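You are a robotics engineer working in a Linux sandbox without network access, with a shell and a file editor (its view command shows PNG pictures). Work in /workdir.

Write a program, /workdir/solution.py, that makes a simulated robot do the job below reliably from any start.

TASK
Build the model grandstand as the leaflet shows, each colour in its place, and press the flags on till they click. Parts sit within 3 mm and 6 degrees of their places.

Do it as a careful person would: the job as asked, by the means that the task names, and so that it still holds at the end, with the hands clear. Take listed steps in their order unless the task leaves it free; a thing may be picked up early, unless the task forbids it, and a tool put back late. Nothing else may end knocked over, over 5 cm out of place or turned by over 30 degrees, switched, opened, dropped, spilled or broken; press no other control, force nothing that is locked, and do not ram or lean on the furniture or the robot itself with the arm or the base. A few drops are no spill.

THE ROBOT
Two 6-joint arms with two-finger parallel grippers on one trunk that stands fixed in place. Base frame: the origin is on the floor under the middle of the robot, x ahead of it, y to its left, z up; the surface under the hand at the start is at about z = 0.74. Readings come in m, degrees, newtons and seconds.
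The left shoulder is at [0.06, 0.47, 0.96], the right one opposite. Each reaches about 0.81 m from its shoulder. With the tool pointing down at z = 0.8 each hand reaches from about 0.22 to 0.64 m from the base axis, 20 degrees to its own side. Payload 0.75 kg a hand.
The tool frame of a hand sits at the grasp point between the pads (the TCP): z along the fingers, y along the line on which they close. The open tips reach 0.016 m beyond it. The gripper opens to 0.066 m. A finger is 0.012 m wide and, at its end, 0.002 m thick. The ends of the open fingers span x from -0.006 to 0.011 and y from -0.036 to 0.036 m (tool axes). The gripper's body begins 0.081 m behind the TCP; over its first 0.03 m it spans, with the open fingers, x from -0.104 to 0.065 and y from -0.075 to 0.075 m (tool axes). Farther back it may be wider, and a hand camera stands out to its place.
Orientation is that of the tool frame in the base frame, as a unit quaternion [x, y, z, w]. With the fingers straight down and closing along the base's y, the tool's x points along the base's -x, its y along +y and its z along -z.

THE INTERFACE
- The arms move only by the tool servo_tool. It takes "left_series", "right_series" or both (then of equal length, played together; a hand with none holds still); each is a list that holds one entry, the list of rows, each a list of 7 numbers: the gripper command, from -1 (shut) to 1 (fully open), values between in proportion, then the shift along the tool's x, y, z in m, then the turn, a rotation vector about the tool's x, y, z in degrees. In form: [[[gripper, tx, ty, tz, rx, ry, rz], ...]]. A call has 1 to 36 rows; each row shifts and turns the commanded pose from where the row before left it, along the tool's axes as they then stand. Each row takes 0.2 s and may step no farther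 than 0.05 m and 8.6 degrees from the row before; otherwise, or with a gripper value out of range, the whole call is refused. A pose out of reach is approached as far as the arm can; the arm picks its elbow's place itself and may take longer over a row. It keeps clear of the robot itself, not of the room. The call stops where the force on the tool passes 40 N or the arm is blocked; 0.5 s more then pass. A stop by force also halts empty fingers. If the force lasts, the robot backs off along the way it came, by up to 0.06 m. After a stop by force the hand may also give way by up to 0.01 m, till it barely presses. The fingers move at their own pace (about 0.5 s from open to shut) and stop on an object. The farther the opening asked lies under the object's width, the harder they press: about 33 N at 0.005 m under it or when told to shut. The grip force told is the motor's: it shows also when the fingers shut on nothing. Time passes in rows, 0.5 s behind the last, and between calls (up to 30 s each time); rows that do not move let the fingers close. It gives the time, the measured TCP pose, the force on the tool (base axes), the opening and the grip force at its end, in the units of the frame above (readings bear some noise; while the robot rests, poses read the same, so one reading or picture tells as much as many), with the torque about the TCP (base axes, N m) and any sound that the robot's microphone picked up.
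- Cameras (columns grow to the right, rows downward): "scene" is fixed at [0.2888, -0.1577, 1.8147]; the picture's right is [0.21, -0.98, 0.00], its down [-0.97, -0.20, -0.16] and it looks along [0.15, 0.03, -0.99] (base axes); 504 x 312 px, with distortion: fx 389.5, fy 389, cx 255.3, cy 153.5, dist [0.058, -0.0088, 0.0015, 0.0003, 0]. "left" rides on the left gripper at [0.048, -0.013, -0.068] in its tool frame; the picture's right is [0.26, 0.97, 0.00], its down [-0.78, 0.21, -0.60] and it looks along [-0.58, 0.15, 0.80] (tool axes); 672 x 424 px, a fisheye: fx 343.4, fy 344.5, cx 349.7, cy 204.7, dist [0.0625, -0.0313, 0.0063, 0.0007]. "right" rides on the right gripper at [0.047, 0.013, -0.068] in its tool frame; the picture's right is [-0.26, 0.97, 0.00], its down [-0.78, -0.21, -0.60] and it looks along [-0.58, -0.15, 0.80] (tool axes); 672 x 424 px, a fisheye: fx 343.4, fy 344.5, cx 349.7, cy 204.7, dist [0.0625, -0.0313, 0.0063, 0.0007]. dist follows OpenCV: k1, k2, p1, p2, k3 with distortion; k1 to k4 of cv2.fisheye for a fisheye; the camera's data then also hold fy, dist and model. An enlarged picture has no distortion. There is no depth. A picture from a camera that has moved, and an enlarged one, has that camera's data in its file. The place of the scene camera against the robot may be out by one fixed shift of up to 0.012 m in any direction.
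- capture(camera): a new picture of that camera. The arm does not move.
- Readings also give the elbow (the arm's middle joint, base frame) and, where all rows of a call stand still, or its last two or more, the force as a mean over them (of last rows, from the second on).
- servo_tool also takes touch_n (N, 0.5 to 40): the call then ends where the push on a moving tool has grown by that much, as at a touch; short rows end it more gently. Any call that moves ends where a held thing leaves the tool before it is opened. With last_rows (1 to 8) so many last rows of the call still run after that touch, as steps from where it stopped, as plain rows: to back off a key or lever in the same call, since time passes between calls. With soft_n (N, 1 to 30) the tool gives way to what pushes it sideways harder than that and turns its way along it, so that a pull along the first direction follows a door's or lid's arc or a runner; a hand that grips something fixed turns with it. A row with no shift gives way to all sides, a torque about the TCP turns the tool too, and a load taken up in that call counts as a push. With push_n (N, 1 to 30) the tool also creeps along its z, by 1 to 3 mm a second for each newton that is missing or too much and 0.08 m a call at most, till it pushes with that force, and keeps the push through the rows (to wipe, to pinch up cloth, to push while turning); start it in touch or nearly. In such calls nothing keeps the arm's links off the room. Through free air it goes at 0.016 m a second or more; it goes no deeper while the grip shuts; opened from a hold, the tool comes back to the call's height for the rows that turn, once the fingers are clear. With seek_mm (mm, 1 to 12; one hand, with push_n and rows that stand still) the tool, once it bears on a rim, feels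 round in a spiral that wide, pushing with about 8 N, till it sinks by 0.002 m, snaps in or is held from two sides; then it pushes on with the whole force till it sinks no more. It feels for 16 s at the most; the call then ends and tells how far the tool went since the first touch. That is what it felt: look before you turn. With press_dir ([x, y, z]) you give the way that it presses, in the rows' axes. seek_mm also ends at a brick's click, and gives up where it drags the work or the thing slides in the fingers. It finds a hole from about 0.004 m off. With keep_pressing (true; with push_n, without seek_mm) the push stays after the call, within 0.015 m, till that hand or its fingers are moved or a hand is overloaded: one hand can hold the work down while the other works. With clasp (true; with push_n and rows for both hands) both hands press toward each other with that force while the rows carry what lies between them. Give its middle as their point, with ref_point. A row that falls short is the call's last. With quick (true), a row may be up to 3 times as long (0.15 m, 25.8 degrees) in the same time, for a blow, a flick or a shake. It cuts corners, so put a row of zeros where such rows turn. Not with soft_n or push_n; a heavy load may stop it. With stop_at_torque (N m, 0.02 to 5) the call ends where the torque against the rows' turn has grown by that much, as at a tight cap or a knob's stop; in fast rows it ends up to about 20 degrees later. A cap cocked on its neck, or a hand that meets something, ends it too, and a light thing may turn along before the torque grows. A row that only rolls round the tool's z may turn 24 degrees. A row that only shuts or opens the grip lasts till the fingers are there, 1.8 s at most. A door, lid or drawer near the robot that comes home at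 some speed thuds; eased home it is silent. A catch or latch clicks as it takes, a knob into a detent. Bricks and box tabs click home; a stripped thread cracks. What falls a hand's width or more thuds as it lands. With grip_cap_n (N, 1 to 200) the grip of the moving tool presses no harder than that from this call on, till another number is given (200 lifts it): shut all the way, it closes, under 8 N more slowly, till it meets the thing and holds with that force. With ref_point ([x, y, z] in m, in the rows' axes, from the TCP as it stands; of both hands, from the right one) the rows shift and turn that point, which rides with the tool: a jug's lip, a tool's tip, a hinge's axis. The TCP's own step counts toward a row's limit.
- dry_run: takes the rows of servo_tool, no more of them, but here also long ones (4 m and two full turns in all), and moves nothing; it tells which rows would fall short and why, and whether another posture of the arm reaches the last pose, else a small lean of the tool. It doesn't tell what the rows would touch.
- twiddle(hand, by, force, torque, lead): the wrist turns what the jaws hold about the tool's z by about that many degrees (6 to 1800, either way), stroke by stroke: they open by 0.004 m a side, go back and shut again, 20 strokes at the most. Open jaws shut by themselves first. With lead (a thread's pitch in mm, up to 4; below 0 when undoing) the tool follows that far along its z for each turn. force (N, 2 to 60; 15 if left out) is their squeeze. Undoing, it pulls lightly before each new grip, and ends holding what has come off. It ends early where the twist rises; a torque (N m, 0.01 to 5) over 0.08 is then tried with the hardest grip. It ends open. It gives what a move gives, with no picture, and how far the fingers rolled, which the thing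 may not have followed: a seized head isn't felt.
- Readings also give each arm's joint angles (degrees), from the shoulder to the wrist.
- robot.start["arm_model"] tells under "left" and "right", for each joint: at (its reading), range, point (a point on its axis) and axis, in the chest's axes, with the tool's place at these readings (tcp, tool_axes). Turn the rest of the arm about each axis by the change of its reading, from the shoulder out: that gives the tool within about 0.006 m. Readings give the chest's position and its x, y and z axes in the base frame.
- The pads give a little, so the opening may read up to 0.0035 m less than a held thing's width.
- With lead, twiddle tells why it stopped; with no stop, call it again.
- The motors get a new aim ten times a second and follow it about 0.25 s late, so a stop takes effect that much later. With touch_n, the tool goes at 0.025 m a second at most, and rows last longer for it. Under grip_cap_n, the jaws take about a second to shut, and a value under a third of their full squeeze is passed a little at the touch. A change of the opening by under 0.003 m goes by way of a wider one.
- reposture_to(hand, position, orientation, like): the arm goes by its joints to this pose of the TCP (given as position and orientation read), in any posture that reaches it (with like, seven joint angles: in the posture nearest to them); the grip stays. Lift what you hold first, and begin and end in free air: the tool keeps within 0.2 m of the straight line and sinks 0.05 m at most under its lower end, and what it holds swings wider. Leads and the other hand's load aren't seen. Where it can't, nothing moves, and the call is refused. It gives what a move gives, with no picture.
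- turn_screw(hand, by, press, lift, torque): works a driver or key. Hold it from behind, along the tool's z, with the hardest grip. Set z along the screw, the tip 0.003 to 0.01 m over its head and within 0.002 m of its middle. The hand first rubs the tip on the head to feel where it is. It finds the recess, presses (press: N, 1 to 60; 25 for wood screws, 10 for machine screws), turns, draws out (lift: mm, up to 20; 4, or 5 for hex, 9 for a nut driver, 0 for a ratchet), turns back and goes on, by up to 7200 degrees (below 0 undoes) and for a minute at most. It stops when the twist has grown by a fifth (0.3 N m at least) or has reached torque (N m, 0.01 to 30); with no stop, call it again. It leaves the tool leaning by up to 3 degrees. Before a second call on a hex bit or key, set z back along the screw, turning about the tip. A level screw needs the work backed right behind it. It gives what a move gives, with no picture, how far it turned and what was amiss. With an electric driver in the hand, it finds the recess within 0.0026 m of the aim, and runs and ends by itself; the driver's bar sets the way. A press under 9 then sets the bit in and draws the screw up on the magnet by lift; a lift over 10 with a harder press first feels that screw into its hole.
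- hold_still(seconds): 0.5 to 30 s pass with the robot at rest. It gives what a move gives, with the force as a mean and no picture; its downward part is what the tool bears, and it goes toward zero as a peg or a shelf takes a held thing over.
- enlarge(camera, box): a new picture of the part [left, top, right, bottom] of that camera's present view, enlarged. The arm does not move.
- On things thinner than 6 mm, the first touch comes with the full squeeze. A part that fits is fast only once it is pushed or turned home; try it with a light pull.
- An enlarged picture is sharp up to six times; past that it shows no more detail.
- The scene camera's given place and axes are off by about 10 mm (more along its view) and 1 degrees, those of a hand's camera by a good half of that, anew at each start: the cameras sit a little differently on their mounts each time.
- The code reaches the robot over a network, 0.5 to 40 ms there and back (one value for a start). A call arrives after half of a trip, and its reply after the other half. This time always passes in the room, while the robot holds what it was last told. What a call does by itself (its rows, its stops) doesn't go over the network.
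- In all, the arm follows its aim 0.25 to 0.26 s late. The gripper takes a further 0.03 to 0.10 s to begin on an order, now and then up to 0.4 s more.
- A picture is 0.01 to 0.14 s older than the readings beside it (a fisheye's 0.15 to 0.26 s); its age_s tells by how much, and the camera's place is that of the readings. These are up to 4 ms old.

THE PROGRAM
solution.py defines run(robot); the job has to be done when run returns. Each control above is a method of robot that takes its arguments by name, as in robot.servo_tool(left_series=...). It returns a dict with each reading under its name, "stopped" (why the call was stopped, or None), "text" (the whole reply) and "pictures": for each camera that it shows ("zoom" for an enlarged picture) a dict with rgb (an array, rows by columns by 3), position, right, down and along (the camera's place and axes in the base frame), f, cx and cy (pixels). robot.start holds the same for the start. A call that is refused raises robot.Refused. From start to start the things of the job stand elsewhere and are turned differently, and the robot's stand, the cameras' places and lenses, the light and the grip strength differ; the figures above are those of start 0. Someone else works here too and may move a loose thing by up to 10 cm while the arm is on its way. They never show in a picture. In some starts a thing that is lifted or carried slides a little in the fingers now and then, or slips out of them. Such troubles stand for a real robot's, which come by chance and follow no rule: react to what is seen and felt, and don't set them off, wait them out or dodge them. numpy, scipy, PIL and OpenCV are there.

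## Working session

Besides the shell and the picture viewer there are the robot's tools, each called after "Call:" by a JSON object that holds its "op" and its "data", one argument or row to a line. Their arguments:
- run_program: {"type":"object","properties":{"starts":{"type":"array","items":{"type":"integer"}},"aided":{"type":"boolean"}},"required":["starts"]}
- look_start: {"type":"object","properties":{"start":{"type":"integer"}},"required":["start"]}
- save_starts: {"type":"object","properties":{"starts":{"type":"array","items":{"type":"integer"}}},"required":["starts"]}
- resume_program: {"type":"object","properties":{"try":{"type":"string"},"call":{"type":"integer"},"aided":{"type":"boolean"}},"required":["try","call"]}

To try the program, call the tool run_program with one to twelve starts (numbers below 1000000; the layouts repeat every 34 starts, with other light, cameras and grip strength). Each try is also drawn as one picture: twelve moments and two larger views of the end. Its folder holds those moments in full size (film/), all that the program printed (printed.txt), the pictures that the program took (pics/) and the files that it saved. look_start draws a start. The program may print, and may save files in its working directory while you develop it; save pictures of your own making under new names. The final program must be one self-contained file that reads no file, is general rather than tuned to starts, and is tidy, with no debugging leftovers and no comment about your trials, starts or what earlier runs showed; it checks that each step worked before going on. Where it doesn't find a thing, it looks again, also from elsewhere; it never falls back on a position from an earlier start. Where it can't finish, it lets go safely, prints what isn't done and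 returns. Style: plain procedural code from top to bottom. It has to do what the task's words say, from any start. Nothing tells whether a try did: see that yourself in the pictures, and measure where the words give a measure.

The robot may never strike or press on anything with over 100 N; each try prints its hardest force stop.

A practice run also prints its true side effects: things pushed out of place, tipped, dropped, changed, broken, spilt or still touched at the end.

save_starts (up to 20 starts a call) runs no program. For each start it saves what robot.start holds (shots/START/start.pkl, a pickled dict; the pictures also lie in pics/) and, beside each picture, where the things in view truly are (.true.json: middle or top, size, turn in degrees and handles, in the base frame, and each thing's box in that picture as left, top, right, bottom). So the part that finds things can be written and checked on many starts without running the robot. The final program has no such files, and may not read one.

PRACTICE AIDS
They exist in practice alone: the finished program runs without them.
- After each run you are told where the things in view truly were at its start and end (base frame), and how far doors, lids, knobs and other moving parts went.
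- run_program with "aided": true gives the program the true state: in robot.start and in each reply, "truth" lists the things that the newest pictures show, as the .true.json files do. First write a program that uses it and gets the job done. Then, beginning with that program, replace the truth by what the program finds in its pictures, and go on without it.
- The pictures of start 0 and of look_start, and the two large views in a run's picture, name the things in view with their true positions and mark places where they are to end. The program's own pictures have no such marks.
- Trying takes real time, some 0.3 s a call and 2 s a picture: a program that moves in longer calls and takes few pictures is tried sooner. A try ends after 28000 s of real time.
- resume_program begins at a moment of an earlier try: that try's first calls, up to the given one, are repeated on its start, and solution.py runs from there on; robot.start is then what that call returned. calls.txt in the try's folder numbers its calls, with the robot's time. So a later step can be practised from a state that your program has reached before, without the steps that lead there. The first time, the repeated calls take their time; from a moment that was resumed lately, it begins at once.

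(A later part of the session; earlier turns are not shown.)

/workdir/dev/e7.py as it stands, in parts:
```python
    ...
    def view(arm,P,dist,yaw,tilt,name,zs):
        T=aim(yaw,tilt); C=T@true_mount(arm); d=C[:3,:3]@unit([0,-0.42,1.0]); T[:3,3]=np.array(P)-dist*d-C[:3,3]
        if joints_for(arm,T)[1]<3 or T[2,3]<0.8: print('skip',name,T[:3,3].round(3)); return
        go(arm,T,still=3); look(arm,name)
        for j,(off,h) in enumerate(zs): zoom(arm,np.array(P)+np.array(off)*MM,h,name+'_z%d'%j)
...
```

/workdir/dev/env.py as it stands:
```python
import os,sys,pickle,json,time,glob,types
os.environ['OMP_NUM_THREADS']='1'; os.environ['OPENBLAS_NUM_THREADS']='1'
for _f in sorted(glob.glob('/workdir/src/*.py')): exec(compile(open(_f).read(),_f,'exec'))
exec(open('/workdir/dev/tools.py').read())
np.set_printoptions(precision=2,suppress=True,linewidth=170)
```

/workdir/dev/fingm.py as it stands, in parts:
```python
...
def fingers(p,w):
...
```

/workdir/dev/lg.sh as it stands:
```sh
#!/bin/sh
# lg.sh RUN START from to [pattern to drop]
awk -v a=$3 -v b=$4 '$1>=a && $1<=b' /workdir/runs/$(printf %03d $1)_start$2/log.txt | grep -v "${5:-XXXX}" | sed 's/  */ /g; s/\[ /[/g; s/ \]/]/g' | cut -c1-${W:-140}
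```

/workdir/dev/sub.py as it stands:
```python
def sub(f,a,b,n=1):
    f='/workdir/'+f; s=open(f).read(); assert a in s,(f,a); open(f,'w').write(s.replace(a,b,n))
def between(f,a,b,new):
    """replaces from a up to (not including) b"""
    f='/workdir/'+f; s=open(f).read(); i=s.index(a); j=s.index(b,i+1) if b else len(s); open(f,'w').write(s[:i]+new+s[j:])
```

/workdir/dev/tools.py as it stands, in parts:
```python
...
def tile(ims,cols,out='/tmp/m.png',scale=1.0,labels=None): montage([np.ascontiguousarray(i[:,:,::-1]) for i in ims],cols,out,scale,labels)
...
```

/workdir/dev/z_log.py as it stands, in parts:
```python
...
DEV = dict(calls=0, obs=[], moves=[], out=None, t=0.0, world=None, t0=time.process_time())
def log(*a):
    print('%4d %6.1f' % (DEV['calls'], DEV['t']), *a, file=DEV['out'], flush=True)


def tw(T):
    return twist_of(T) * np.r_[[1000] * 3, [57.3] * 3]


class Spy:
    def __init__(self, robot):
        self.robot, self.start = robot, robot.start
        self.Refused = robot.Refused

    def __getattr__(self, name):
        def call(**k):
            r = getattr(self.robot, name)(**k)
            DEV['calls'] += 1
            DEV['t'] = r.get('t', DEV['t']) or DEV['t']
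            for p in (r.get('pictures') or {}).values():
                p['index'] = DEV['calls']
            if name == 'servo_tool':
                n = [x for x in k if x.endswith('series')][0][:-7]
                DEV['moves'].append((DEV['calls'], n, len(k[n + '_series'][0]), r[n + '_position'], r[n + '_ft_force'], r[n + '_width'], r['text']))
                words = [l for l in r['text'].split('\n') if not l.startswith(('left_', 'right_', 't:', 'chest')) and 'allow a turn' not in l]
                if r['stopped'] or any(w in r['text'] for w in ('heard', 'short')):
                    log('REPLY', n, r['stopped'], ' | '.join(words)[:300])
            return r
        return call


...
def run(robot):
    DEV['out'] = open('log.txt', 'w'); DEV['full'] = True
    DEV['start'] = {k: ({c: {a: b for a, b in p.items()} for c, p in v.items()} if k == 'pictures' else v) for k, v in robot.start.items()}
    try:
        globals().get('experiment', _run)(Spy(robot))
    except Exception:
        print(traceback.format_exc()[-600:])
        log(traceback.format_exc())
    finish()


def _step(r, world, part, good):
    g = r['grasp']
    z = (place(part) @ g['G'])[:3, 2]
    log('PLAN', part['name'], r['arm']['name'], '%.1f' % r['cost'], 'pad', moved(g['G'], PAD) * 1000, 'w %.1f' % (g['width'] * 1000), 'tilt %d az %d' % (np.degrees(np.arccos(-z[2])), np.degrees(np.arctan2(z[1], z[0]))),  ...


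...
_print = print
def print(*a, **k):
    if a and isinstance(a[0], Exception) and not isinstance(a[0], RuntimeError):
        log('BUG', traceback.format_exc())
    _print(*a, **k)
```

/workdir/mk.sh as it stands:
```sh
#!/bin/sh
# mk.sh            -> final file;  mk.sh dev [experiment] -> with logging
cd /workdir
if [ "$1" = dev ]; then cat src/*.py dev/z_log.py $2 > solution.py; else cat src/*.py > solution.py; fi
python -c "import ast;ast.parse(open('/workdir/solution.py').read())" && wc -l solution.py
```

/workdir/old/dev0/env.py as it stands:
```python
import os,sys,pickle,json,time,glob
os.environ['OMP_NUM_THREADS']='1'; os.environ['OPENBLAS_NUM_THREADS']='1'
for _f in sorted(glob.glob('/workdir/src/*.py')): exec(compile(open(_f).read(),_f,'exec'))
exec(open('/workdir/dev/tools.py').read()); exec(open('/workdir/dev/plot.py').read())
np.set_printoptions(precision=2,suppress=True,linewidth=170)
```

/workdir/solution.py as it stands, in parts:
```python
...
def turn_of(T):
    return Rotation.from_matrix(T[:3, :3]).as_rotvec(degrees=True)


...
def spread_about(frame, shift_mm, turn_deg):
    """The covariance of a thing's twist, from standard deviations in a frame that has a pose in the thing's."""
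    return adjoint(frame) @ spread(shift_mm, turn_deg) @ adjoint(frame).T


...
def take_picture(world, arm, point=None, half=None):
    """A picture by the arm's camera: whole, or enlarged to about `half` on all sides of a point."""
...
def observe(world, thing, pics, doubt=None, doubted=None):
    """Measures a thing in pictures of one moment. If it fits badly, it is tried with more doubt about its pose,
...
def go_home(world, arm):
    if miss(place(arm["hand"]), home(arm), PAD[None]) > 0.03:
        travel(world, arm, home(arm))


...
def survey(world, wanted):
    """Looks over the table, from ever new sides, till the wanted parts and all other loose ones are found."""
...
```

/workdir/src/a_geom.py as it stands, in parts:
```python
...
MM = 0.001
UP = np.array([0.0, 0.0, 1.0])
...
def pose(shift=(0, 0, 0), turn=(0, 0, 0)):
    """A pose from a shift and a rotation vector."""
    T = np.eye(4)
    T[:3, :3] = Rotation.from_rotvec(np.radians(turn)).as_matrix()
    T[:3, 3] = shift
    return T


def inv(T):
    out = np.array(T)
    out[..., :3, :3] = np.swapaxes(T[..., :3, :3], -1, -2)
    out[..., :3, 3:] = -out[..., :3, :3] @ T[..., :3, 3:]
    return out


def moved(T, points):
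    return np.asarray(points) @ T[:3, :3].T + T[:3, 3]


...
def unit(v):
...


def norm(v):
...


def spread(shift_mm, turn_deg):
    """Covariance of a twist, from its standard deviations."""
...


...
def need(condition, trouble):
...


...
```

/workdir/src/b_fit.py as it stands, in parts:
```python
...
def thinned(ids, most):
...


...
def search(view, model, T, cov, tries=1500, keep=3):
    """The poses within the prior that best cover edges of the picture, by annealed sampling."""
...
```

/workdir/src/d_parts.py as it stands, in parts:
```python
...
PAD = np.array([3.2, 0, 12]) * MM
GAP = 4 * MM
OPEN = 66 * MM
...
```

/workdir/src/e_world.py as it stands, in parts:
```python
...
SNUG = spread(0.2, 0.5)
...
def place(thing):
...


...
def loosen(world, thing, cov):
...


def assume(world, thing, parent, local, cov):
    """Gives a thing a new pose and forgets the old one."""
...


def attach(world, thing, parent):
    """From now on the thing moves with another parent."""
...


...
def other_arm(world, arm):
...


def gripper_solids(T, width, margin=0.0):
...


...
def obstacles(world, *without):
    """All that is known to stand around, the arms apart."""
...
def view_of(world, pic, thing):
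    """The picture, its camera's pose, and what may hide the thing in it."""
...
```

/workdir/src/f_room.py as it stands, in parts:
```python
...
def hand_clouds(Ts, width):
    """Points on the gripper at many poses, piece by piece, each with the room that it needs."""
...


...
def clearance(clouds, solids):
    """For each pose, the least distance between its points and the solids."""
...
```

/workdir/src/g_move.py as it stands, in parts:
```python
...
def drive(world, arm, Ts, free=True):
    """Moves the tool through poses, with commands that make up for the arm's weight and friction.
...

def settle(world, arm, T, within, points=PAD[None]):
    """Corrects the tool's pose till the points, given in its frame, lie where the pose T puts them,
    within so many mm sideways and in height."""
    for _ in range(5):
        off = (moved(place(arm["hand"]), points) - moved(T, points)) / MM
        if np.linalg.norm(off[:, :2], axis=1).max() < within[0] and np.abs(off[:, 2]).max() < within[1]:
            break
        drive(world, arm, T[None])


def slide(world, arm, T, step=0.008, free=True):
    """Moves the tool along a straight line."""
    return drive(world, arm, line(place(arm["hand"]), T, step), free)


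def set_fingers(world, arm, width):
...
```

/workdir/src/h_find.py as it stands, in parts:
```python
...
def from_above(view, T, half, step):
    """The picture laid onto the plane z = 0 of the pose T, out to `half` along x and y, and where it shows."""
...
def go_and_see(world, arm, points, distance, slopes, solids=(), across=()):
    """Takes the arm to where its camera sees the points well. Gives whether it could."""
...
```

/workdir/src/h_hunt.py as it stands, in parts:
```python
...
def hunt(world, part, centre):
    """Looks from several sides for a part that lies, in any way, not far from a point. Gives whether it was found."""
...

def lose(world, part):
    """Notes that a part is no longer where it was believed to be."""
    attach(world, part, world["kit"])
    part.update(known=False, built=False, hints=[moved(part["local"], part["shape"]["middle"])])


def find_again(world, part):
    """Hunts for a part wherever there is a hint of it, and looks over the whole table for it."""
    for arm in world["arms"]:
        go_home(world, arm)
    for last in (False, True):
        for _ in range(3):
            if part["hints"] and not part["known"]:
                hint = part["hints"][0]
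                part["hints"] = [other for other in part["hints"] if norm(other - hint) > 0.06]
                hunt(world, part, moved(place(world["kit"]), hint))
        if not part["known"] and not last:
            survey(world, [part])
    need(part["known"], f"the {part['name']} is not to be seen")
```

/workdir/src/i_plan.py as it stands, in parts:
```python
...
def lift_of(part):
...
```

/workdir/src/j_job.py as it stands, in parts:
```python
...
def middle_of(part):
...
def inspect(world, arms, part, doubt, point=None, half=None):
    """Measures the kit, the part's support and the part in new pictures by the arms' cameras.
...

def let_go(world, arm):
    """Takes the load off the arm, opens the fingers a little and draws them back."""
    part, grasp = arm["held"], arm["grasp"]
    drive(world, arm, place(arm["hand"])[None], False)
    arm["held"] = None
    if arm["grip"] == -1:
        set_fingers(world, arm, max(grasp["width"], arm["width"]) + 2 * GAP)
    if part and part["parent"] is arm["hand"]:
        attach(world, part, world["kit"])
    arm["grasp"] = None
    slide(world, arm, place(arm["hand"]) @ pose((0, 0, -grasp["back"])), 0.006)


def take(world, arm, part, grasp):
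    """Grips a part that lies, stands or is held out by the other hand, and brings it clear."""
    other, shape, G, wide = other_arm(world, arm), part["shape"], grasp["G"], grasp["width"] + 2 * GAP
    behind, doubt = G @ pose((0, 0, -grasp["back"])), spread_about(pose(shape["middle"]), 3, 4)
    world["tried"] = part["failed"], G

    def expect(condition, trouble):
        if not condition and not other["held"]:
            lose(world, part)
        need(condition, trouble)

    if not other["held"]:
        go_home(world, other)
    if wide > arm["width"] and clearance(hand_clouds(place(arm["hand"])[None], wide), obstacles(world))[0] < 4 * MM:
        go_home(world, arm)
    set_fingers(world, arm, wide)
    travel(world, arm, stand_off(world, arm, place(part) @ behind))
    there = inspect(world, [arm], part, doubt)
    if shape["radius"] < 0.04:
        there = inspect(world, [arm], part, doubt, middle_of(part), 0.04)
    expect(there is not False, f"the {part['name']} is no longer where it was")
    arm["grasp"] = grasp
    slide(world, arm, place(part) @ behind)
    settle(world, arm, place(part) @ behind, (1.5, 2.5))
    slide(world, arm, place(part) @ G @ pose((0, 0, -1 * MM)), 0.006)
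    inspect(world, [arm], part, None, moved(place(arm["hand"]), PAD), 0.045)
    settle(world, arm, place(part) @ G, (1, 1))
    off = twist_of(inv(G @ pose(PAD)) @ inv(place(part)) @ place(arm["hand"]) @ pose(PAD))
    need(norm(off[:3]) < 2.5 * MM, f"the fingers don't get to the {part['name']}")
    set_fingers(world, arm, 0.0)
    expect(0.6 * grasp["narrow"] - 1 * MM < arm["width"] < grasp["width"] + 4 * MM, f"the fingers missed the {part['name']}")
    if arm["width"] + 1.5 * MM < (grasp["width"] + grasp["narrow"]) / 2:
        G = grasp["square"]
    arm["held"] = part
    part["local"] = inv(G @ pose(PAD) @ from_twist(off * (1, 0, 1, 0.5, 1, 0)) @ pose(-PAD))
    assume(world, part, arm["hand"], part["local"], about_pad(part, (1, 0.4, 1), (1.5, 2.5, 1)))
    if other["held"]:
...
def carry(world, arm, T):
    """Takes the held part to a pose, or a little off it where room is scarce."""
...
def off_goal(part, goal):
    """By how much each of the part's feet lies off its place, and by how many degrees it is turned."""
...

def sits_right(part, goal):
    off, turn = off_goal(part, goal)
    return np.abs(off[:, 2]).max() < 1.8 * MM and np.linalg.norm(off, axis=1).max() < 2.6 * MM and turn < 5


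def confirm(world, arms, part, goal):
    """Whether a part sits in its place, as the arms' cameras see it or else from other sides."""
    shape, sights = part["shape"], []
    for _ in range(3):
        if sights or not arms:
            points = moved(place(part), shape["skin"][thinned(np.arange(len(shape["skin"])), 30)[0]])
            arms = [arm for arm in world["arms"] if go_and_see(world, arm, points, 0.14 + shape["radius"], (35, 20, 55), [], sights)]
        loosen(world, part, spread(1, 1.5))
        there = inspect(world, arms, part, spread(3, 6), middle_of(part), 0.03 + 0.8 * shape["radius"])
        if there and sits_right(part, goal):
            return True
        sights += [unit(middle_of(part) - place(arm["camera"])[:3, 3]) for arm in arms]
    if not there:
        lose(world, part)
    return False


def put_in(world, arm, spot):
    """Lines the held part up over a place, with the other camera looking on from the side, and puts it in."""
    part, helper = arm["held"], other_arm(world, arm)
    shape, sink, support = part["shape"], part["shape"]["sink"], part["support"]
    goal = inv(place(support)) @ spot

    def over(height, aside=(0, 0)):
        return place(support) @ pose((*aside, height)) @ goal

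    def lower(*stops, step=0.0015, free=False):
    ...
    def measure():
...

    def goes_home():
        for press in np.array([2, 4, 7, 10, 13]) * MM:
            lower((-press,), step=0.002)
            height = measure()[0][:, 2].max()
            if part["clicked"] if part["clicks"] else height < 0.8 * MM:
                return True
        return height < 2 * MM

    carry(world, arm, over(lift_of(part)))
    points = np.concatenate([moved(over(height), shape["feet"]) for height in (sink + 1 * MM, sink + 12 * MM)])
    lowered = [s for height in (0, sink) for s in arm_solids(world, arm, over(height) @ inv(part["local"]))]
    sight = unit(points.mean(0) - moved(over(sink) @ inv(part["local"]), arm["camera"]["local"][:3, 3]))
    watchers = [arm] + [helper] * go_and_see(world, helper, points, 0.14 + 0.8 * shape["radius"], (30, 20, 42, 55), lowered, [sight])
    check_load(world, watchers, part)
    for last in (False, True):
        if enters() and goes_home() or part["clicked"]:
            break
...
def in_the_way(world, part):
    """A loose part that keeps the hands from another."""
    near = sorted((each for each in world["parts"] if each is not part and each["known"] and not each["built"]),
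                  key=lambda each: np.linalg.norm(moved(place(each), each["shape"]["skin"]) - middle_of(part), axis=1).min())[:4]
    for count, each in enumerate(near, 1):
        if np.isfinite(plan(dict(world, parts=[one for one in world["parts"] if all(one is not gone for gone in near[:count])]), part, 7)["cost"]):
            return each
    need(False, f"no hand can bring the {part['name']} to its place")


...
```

```bash
cd /workdir; python - <<'E'
import re,glob,collections
D=collections.defaultdict(list)
for f in sorted(glob.glob('/workdir/runs/02[23]_start*/log.txt')):
    last=None
    for l in open(f):
        m=re.search(r'off (.*) \[(.*)\]',l)
        if m: last=(m[1],[float(x) for x in m[2].split()])
        if ('STEP' in l or 'REVIEW' in l) and last: 
            D[last[0].split()[-1]].append(last[1]); last=None
import numpy as np
np.set_printoptions(precision=2,suppress=True,linewidth=150)
for k,v in D.items():
    v=np.array(v); v=v[np.abs(v[:,:3]).max(1)<6]; print(k,len(v),'mean',v.mean(0),'sd',v.std(0),'max',np.abs(v).max(0))
E
dev/lg.sh 23 10 940 972 'drive\|fingers' | sed 's/ sd.*//' | grep -i "wall\|review\|TROUBLE" | head -40; grep -h "off wall" runs/023_start{9,14,5,10}/log.txt | awk '{print}' | sed 's/  */ /g' | tail -42 | head -0; for s in 9 14 5 10; do echo == $s; grep "off wall" runs/023_start$s/log.txt | sed 's/  */ /g'; done
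```

```text
tw 32 mean [ 0.1   0.09 -0.02  0.03 -0.24  0.02] sd [0.54 0.46 0.35 0.16 0.43 0.25] max [2.04 1.44 0.88 0.73 1.8  0.56]
frame 28 mean [ 0.16  0.04  0.01  0.02 -0.03  0.09] sd [0.33 0.19 0.07 0.1  0.04 0.13] max [1.29 0.38 0.32 0.26 0.12 0.54]
row 22 mean [ 0.15 -0.1  -0.05  0.    0.33 -0.03] sd [0.41 0.38 0.13 0.05 0.31 0.11] max [0.78 0.64 0.44 0.15 1.   0.25]
figure 21 mean [ 0.22  0.09  0.09  0.02 -0.41  0.03] sd [0.29 0.27 0.16 0.22 0.51 0.48] max [0.69 0.5  0.57 0.46 1.35 1.75]
wall 8 mean [-0.    0.38 -0.11  0.05  0.65  0.01] sd [0.34 0.54 0.21 0.07 1.03 0.09] max [0.56 1.54 0.36 0.18 2.53 0.17]
board 16 mean [ 0.25  0.13 -0.03 -0.02 -0.04  0.  ] sd [0.14 0.18 0.06 0.04 0.25 0.12] max [0.4  0.41 0.12 0.12 0.54 0.28]
post 41 mean [ 0.04  0.07 -0.02  0.02  0.01  0.01] sd [0.64 0.5  0.5  0.26 0.2  0.5 ] max [2.14 1.32 1.59 0.74 0.72 1.6 ]
roof 6 mean [ 0.22 -0.35 -0.35 -0.02 -0.05  0.04] sd [0.22 0.44 0.4  0.03 0.12 0.09] max [0.52 1.08 0.9  0.07 0.25 0.17]
flag 9 mean [-0.04  0.03  0.35 -0.03 -0.08  0.04] sd [0.03 0.05 0.08 0.06 0.09 0.26] max [0.1  0.12 0.48 0.18 0.25 0.55]
 948 1517.3 REVIEW
 954 1535.7 fit 953 L wall score 0.64 n 78 strain 7.9 d [-0.05 -0.35 -0.53 -0.11 0.07 -0.04]
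 954 1535.7 fit 954 R wall score 0.48 n 77 strain 0.3 d [-0.02 0.06 -0.01 0.02 -0.01 -0.01]
 954 1535.7 fit 953 L wall score 0.88 n 75 strain 0.2 d [0.72 0.23 -0.92 -0.18 -0.02 -0.52]
 954 1535.7 fit 954 R wall score 0.58 n 81 strain 2.2 d [1.01 -3.13 -0.17 -0.13 -0.03 -0.19]
 954 1535.7 fit 954 R wall score 0.59 n 68 strain 1.2 d [0.86 -0.64 -2.96 -1.95 0.77 0.36]
 954 1535.7 fit 953 L wall score 0.33 n 70 strain 38.5 d [0.6 -2.75 0.95 0.74 -0.54 -1.14]
 958 1547.1 off wall [1.69 -3.04 -0.78 -0.21 0.01 -0.74]
 962 1556.4 fit 961 L wall score 0.66 n 121 strain 2.4 d [-0.26 0.38 -0.24 -0.01 0.05 2.2]
 962 1556.4 fit 962 R wall score 0.47 n 136 strain 9.6 d [0.82 1.61 0.98 0.16 -0.21 -0.27]
 962 1556.4 fit 961 L wall score 0.65 n 131 strain 0.4 d [-0.05 1.05 -1.26 -0.03 0.06 2.15]
 962 1556.4 fit 962 R wall score 0.45 n 146 strain 5.7 d [0.56 1.17 0.75 0.19 -0.25 -0.23]
 962 1556.4 fit 962 R wall score 0.90 n 81 strain 3.5 d [0.17 2. 5.54 0.25 -0.06 -1.16]
 962 1556.4 fit 961 L wall score 0.71 n 118 strain 15.3 d [2.97 -7.77 3.29 0.27 -0.08 0.81]
 962 1556.4 off wall [4.53 -9.32 7.45 0.27 -0.21 -1.12]
 966 1562.5 fit 965 L wall score 0.59 n 91 strain 0.2 d [0.38 -0.29 -0. -0.19 0.18 -0.2]
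 966 1562.5 fit 966 R wall score 0.82 n 65 strain 21.2 d [0.46 2.46 -0.89 1. -1.36 -0.19]
 966 1562.5 fit 965 L wall score 0.55 n 93 strain 12.4 d [-6.38 2.35 -4.37 -14.02 4.24 3.5]
 966 1562.5 fit 966 R wall score 0.15 n 208 strain 2.5 d [0.27 1.38 1.98 -0.89 0.41 0.2]
 966 1562.5 fit 966 R wall score 0.61 n 51 strain 0.3 d [0.66 1.01 0.01 0.19 -1.82 -0.99]
 966 1562.5 fit 965 L wall score 0.35 n 120 strain 1.8 d [0.9 0.53 0.05 1.37 0.72 0.67]
 966 1562.5 off wall [5.66 -7.51 7.55 0.79 -0.75 -1.48]
 970 1570.4 fit 969 L wall score 0.66 n 196 strain 2.2 d [-0.58 0.23 1.85 -0.02 0.49 0.37]
 970 1570.4 fit 970 R wall score 0.54 n 169 strain 7.2 d [0.15 0.35 0.84 -0.05 0.07 0.13]
 970 1570.4 fit 969 L wall score 0.94 n 109 strain 4.7 d [-5.97 2.37 -0.94 -2.26 1.08 3.77]
 970 1570.4 fit 970 R wall score 0.26 n 137 strain 2.5 d [-0.42 -1.47 0.28 -0.09 -0.09 0.11]
 970 1570.4 fit 970 R wall score 0.67 n 165 strain 1.1 d [-1.22 -1.49 2.72 0.09 1.1 0.14]
 970 1570.4 fit 969 L wall score 0.42 n 174 strain 14.6 d [0.03 0.4 0.2 -0.07 -0.32 0.22]
 970 1570.4 off wall [5.06 -6.83 9.95 0.72 -0.12 -1.06]
 970 1570.4 NOT CONFIRMED wall
 970 1570.4 STEP wall
 970 1570.4 TROUBLE no hand can bring the wall to its place
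 970 1570.4 STEP wall
 970 1570.4 TROUBLE no hand can bring the wall to its place
 970 1570.4 STEP wall
 970 1570.4 TROUBLE no hand can bring the wall to its place
 970 1570.4 STEP wall
 970 1570.4 TROUBLE no hand can bring the wall to its place
 970 1570.4 STEP wall
 970 1570.4 TROUBLE no hand can bring the wall to its place
== 9
 441 714.2 off wall [-0.46 -1.09 14.33 -0.16 0.17 -0. ]
 444 716.6 off wall [ 0.1 -0.19 6.54 -0.25 0.33 -0.02]
 447 718.8 off wall [-0.42 -0.46 -1.04 -0.26 -0.1 -0.01]
 452 723.3 off wall [-0.32 -0.27 -0.29 0. 2.27 -0.01]
 700 1165.7 off wall [ 0.49 -0.5 0.24 0.02 2.58 0.04]
 904 1555.7 off wall [ 0.17 -0.61 -0.17 0.08 2.89 0.05]
== 14
 461 709.6 off wall [-0.55 0.83 18.58 0.14 0.25 0.15]
 464 712.6 off wall [ 2.64 1.3 12.04 0.3 -0.45 -0.11]
 467 715.3 off wall [ 0.7 -0.06 10.71 -0.05 -0.36 0.14]
 470 717.9 off wall [ 0.5 0.26 9.14 0.01 -0.87 -0.01]
 473 720.2 off wall [ 0.32 0.05 0.65 -0.1 -0.63 0.12]
 476 722.0 off wall [ 0.41 -0.1 -0.12 -0.06 -0.22 0.01]
 481 726.7 off wall [0.3 0.84 0.02 0.18 2.53 0.17]
 797 1206.6 off wall [ 3.74 -0.59 1.95 -0.1 -0.07 0.03]
 801 1217.1 off wall [ 3.82 0.11 0.19 -0.02 0.76 0.18]
 805 1225.5 off wall [-0.62 1.02 0.43 0.03 3.08 -0.14]
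== 5
 418 650.1 off wall [ 2.52 0.48 19.46 0.02 -0.48 -0.05]
 422 654.3 off wall [-0.16 -0.04 6.88 0.22 -0.34 0.06]
 425 656.5 off wall [ 0.02 0.62 -0.17 -0.01 0.36 0.03]
 430 661.5 off wall [-0.22 0.12 -0.29 -0.03 0.08 0.11]
 636 997.5 off wall [ 0. 0.02 -0.15 0.13 -0.13 0.26]
 850 1366.5 off wall [ 0.03 0.07 -0.56 0.2 0.2 0.12]
== 10
 414 664.5 off wall [ 1.57 0.84 17.21 0.32 -0.38 -0.16]
 418 668.6 off wall [ 0.03 0.46 10.19 0.09 0.43 -0.17]
 421 671.1 off wall [ 0.23 0.64 7.26 0.22 0. -0.16]
 424 673.4 off wall [ 0.23 0.77 -0.13 0.06 0.09 -0.17]
 429 678.8 off wall [-0.12 -0.01 -0.29 0.01 0.14 -0.09]
 716 1115.5 off wall [-0.07 -0.12 -0.05 0.12 0.08 -0.08]
 958 1547.1 off wall [ 1.69 -3.04 -0.78 -0.21 0.01 -0.74]
 962 1556.4 off wall [ 4.53 -9.32 7.45 0.27 -0.21 -1.12]
 966 1562.5 off wall [ 5.66 -7.51 7.55 0.79 -0.75 -1.48]
 970 1570.4 off wall [ 5.06 -6.83 9.95 0.72 -0.12 -1.06]
```

```bash
cd /workdir; python - <<'E'
exec(open('/workdir/dev/sub.py').read())
between('src/g_move.py','def settle(','def slide(','''def settle(world, arm, T, across, along):
    """Corrects the tool's pose till its pads lie where the pose T puts them, within so many mm across and along
    the fingers. A small miss across them is made up by the wrist alone, which moves more finely than the arm."""
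    wrist = pose((0, 0, -arm["stem"]))
    for leniency in np.linspace(1, 2, 8):
        now = place(arm["hand"])
        off = moved(inv(now) @ T, PAD) - PAD
        if abs(off[2]) > leniency * along * MM or norm(off[:2]) > 5 * MM:
            drive(world, arm, T[None])
        elif norm(off[:2]) > leniency * across * MM:
            turn = np.degrees(np.cross(UP, off)) / (arm["stem"] + PAD[2])
            drive(world, arm, (now @ wrist @ pose(turn=turn) @ inv(wrist))[None])
        else:
            break


''')
between('src/j_job.py','def let_go(','def take(','''def opening(world, T, grasp, width):
    """How wide the fingers may open round a grasp at the tool pose T: the wider the better, if nothing is near."""
    Ts = np.array([T @ pose((0, 0, -share * grasp["back"])) for share in (0, 0.3, 0.6, 1)])
    near = [s for s in obstacles(world) + [s for arm in world["arms"] if arm["held"] for s in gripper_solids(place(arm["hand"]), arm["width"])]
            if norm(s["middle"] - T[:3, 3]) < s["radius"] + 0.12]
    widths = np.minimum(width + 2 * np.array([GAP, 6 * MM, 8 * MM, 10 * MM]), OPEN)
    room = np.array([clearance(hand_clouds(np.tile(Ts, (4, 1, 1)), widths.repeat(4)), [s]).reshape(4, 4).min(1) for s in near])
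    return widths[(room > np.minimum(room[:, :1] - 0.3 * MM, 7 * MM)).all(0)].max()


def let_go(world, arm, T=None):
    """Takes the load off the arm, keeping the pads where the tool pose T puts them, opens the fingers a little
    and draws them back."""
    part, grasp = arm["held"], arm["grasp"]
    drive(world, arm, place(arm["hand"])[None], False)
    if T is not None:
        settle(world, arm, T, 0.6, 5)
    arm["held"] = None
    if arm["grip"] == -1:
        set_fingers(world, arm, opening(world, place(arm["hand"]), grasp, max(grasp["width"], arm["width"])))
    if part and part["parent"] is arm["hand"]:
        attach(world, part, world["kit"])
    arm["grasp"] = None
    slide(world, arm, place(arm["hand"]) @ pose((0, 0, -grasp["back"])), 0.006)


''')
sub('src/j_job.py','''    other, shape, G, wide = other_arm(world, arm), part["shape"], grasp["G"], grasp["width"] + 2 * GAP
''','''    other, shape, G = other_arm(world, arm), part["shape"], grasp["G"]
    wide = opening(world, place(part) @ G, grasp, grasp["width"])
''')
sub('src/j_job.py','settle(world, arm, place(part) @ behind, (1.5, 2.5))','settle(world, arm, place(part) @ behind, 1.5, 4)')
sub('src/j_job.py','settle(world, arm, place(part) @ G, (1, 1))','settle(world, arm, place(part) @ G, 0.7, 1.2)')
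sub('src/j_job.py','need(norm(off[:3]) < 2.5 * MM,','need(norm(off[:3]) < 3 * MM,')
sub('src/j_job.py','if shape["radius"] < 0.04:','if shape["frail"]:')
between('src/j_job.py','def sits_right(','def put_in(','''def sits_right(part, goal):
    """Whether a part is down in its place and, while that can well be mended, also doesn't lean."""
    off, turn = off_goal(part, goal)
    lean = norm(moved(inv(goal) @ inv(place(part["support"])) @ place(part), UP * part["shape"]["middle"]) - off.mean(0) - UP * part["shape"]["middle"])
    upright = lean < 1.6 * MM or part["steps"] > 4
    return np.abs(off[:, 2]).max() < 1.9 * MM and np.linalg.norm(off, axis=1).max() < 2.6 * MM and turn < 5 and upright


def confirm(world, arms, part, goal):
    """Whether a part sits in its place, as the arms' cameras see it or else from other sides."""
    shape, sights = part["shape"], []
    for _ in range(3):
        if sights or not arms:
            assume(world, part, part["support"], goal, SNUG)
            points = moved(place(part), shape["skin"][thinned(np.arange(len(shape["skin"])), 30)[0]])
            arms = [arm for arm in world["arms"] if go_and_see(world, arm, points, 0.14 + shape["radius"], (35, 20, 55), [], sights)]
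        loosen(world, part, spread(1, 1.5))
        there = inspect(world, arms, part, spread(3, 6), middle_of(part), 0.03 + 0.8 * shape["radius"])
        if there and sits_right(part, goal):
            return True
        sights += [unit(middle_of(part) - place(arm["camera"])[:3, 3]) for arm in arms]
    attach(world, part, world["kit"])
    if not there or np.linalg.norm(off_goal(part, goal)[0], axis=1).max() > 2.6 * MM:
        lose(world, part)
    return False


''')
between('src/j_job.py','    def goes_home():','    carry(world, arm, over(lift_of(part)))','''    def goes_home():
        heights = []
        for press in np.array([2, 4, 7, 10, 13]) * MM:
            lower((-press,), step=0.002)
            heights.append(measure()[0][:, 2].max())
            stuck = len(heights) > 2 and heights[-1] > heights[-3] - 0.5 * MM
            if part["clicked"] if part["clicks"] else heights[-1] < (3 if stuck else 0.8) * MM:
                return True
        return heights[-1] < 3 * MM

''')
sub('src/j_job.py','''    let_go(world, arm)
    need(confirm(''','''    let_go(world, arm, over(0) @ inv(part["local"]) if part["shape"]["hold"][0, 2] > 0.05 else None)
    need(confirm(''')
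sub('src/j_job.py','''    need(False, f"no hand can bring the {part['name']} to its place")
''','''    lose(world, part)
    part["steps"] += 3
    need(False, f"no hand can bring the {part['name']} to its place")
''')
sub('src/h_hunt.py','''    need(part["known"], f"the''','''    part["steps"] += 0 if part["known"] else 3
    need(part["known"], f"the''')
E
grep -n "settle" src/*.py
```

```text
src/g_move.py:62:def settle(world, arm, T, across, along):
src/j_job.py:69:        settle(world, arm, T, 0.6, 5)
src/j_job.py:103:    settle(world, arm, place(part) @ behind, 1.5, 4)
src/j_job.py:106:    settle(world, arm, place(part) @ G, 0.7, 1.2)
```

```bash
cd /workdir; cat > /tmp/t7.py <<'E'
exec(open('/workdir/dev/hunt.py').read())
ims=[]
for s in (4,5,9):
    R=Run(23,s); w=R.w
    for name in ('yellow board','green board'):
        p=R.part(name); obs=[o for o in R.obs if o.get('thing')==name and o['index'] in R.taken and o['score']>0.7]; n=0
        for o in obs[::-1]:
            pic=R.pic(o['index']); R.at(o); T=o['pose']; view=view_of(w,pic,p)
            d=unit(view[1][:3,3]-moved(T,p['shape']['middle']))@T[:3,0]
            if abs(d)<0.6 or p['parent'] is w['kit'] and p['built']: continue
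            tint,shows,_=from_above(view,T@pose(p['shape']['middle']+(np.sign(d)*2*MM,0,0),(0,-90,0)),(0.016,0.046),0.25*MM)
            if shows.mean()<0.8: continue
            ink=np.abs(tint-np.median(tint[shows],0)).sum(-1)
            im=np.clip(ink*200,0,255).astype(np.uint8)[::-1]; ims.append(np.dstack([im,im,np.where(shows[::-1],im,200).astype(np.uint8)])); n+=1
            if n>=2: break
tile(ims,3)
E
python /tmp/t7.py
```

```text
(no output)
```

View /tmp/m.png

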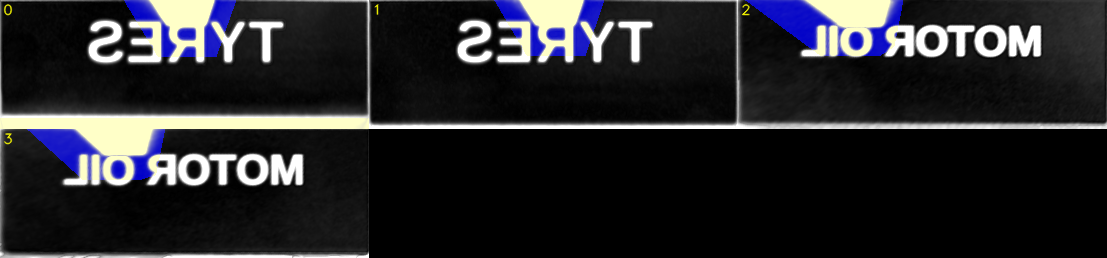

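```bash
cd /workdir; python - <<'E'
exec(open('/workdir/dev/sub.py').read())
between('src/h_hunt.py','def find_again(',None,'''def print_is_up(world, part):
    """Whether a board's print, which stands in its upper half, shows where its believed pose puts that half."""
    shape, T = part["shape"], place(part)
    arm = next((arm for arm in world["arms"] if go_and_see(world, arm, moved(T, shape["corners"]), 0.17, (50, 75, 25), [], T[:3, 1:3].T)), None)
    need(arm is not None, f"the print of the {part['name']} is not to be seen")
    pic = take_picture(world, arm, moved(T, shape["middle"]), 0.07)
    observe(world, part, [pic])
    face = shape["middle"] + np.sign(moved(inv(place(part)), place(arm["camera"])[:3, 3])) * (2 * MM, 0, 0)
    tint, shows, _ = from_above(view_of(world, pic, part), place(part) @ pose(face, (0, -90, 0)), (0.011, 0.03), 0.5 * MM)
    ink = (np.abs(tint - np.median(tint, (0, 1))).sum(-1) * shows).mean(1)
    return ink @ np.linspace(-1, 1, len(ink)) > 0


def turn_right_way(world, part, before):
    """A panel's outline is the same in four poses: takes the one that fits its print and is turned least from before."""
    middle = pose(part["shape"]["middle"])
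    Ts = [middle @ pose(turn=turn) @ inv(middle) for turn in ((0, 0, 0), (0, 0, 180), (180, 0, 0), (0, 180, 0))]
    if "board" in part["name"]:
        Ts = Ts[:2] if print_is_up(world, part) else Ts[2:]
    T = min(part["local"] @ Ts, key=lambda T: norm(turn_of(inv(before) @ T)))
    assume(world, part, world["kit"], T, spread_about(middle, 1, 1.5))


def find_again(world, part):
    """Hunts for a part wherever there is a hint of it, and looks over the whole table for it."""
    before = part["local"]
    for arm in world["arms"]:
        go_home(world, arm)
    for last in (False, True):
        for _ in range(3):
            if part["hints"] and not part["known"]:
                hint = part["hints"][0]
                part["hints"] = [other for other in part["hints"] if norm(other - hint) > 0.06]
                hunt(world, part, moved(place(world["kit"]), hint))
        if not part["known"] and not last:
            survey(world, [part])
    part["steps"] += 0 if part["known"] else 3
    need(part["known"], f"the {part['name']} is not to be seen")
    if len(part["shape"]["solids"]) == 1:
        turn_right_way(world, part, before)
''')
sub('dev/z_log.py','''            r = getattr(self.robot, name)(**k)
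''','''            if DEV['calls'] > DEV.get('cap', 1350):
                raise Cap()
            r = getattr(self.robot, name)(**k)
''')
sub('dev/z_log.py','class Spy:','class Cap(Exception):\n    pass\n\n\nclass Spy:')
sub('dev/z_log.py','''    _print(*a, **k)''','''    key = str(a[0])[:90]
    if key not in DEV.setdefault('said', []):
        DEV['said'].append(key)
        _print(key)''')
sub('dev/z_log.py','''    g = r['grasp']
''','''    if 'grasp' not in r:
        return log('PLAN', part['name'], 'NONE')
    g = r['grasp']
''')
sub('dev/z_log.py','def _step(r, world, part, good):','def _step(r, world, part, good, kinds=None):')
sub('dev/z_log.py',''''' if r['kind'] == 'build' else np.round(tw(r['spot'])))''',''''' if r['kind'] == 'build' else np.round(tw(r['spot'])), 'SLANT' if g['width'] != g['narrow'] else '')''')
sub('dev/z_log.py',"        print(traceback.format_exc()[-600:])","        _print(traceback.format_exc()[-200:])")
E
cat > dev/sm.sh <<'E'
#!/bin/sh
# sm.sh RUN : summary of troubles
for d in /workdir/runs/$(printf %03d $1)_start*; do echo "== ${d##*/} $(tail -1 $d/log.txt) $(grep -c 'heard: snap' $d/log.txt) snaps"; grep "TROUBLE\|REPLY\|HUNT\|BUG\|ASIDE\|NOT CONF\|Error\|SLANT\|NONE${P:+\|PLAN.*\(rest\|park\|hand\)}" $d/log.txt | grep -v 'None heard: snap' | sed 's/  */ /g; s/\[ /[/g; s/ \]/]/g' | cut -c1-${W:-130} | awk '{k=$3$4$5$6$7$8; if(c[k]++<2) print}' | head -${N:-14}; done
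E
./mk.sh dev; python -m pyflakes solution.py 2>/dev/null | head
```

```text
2446 solution.py
```

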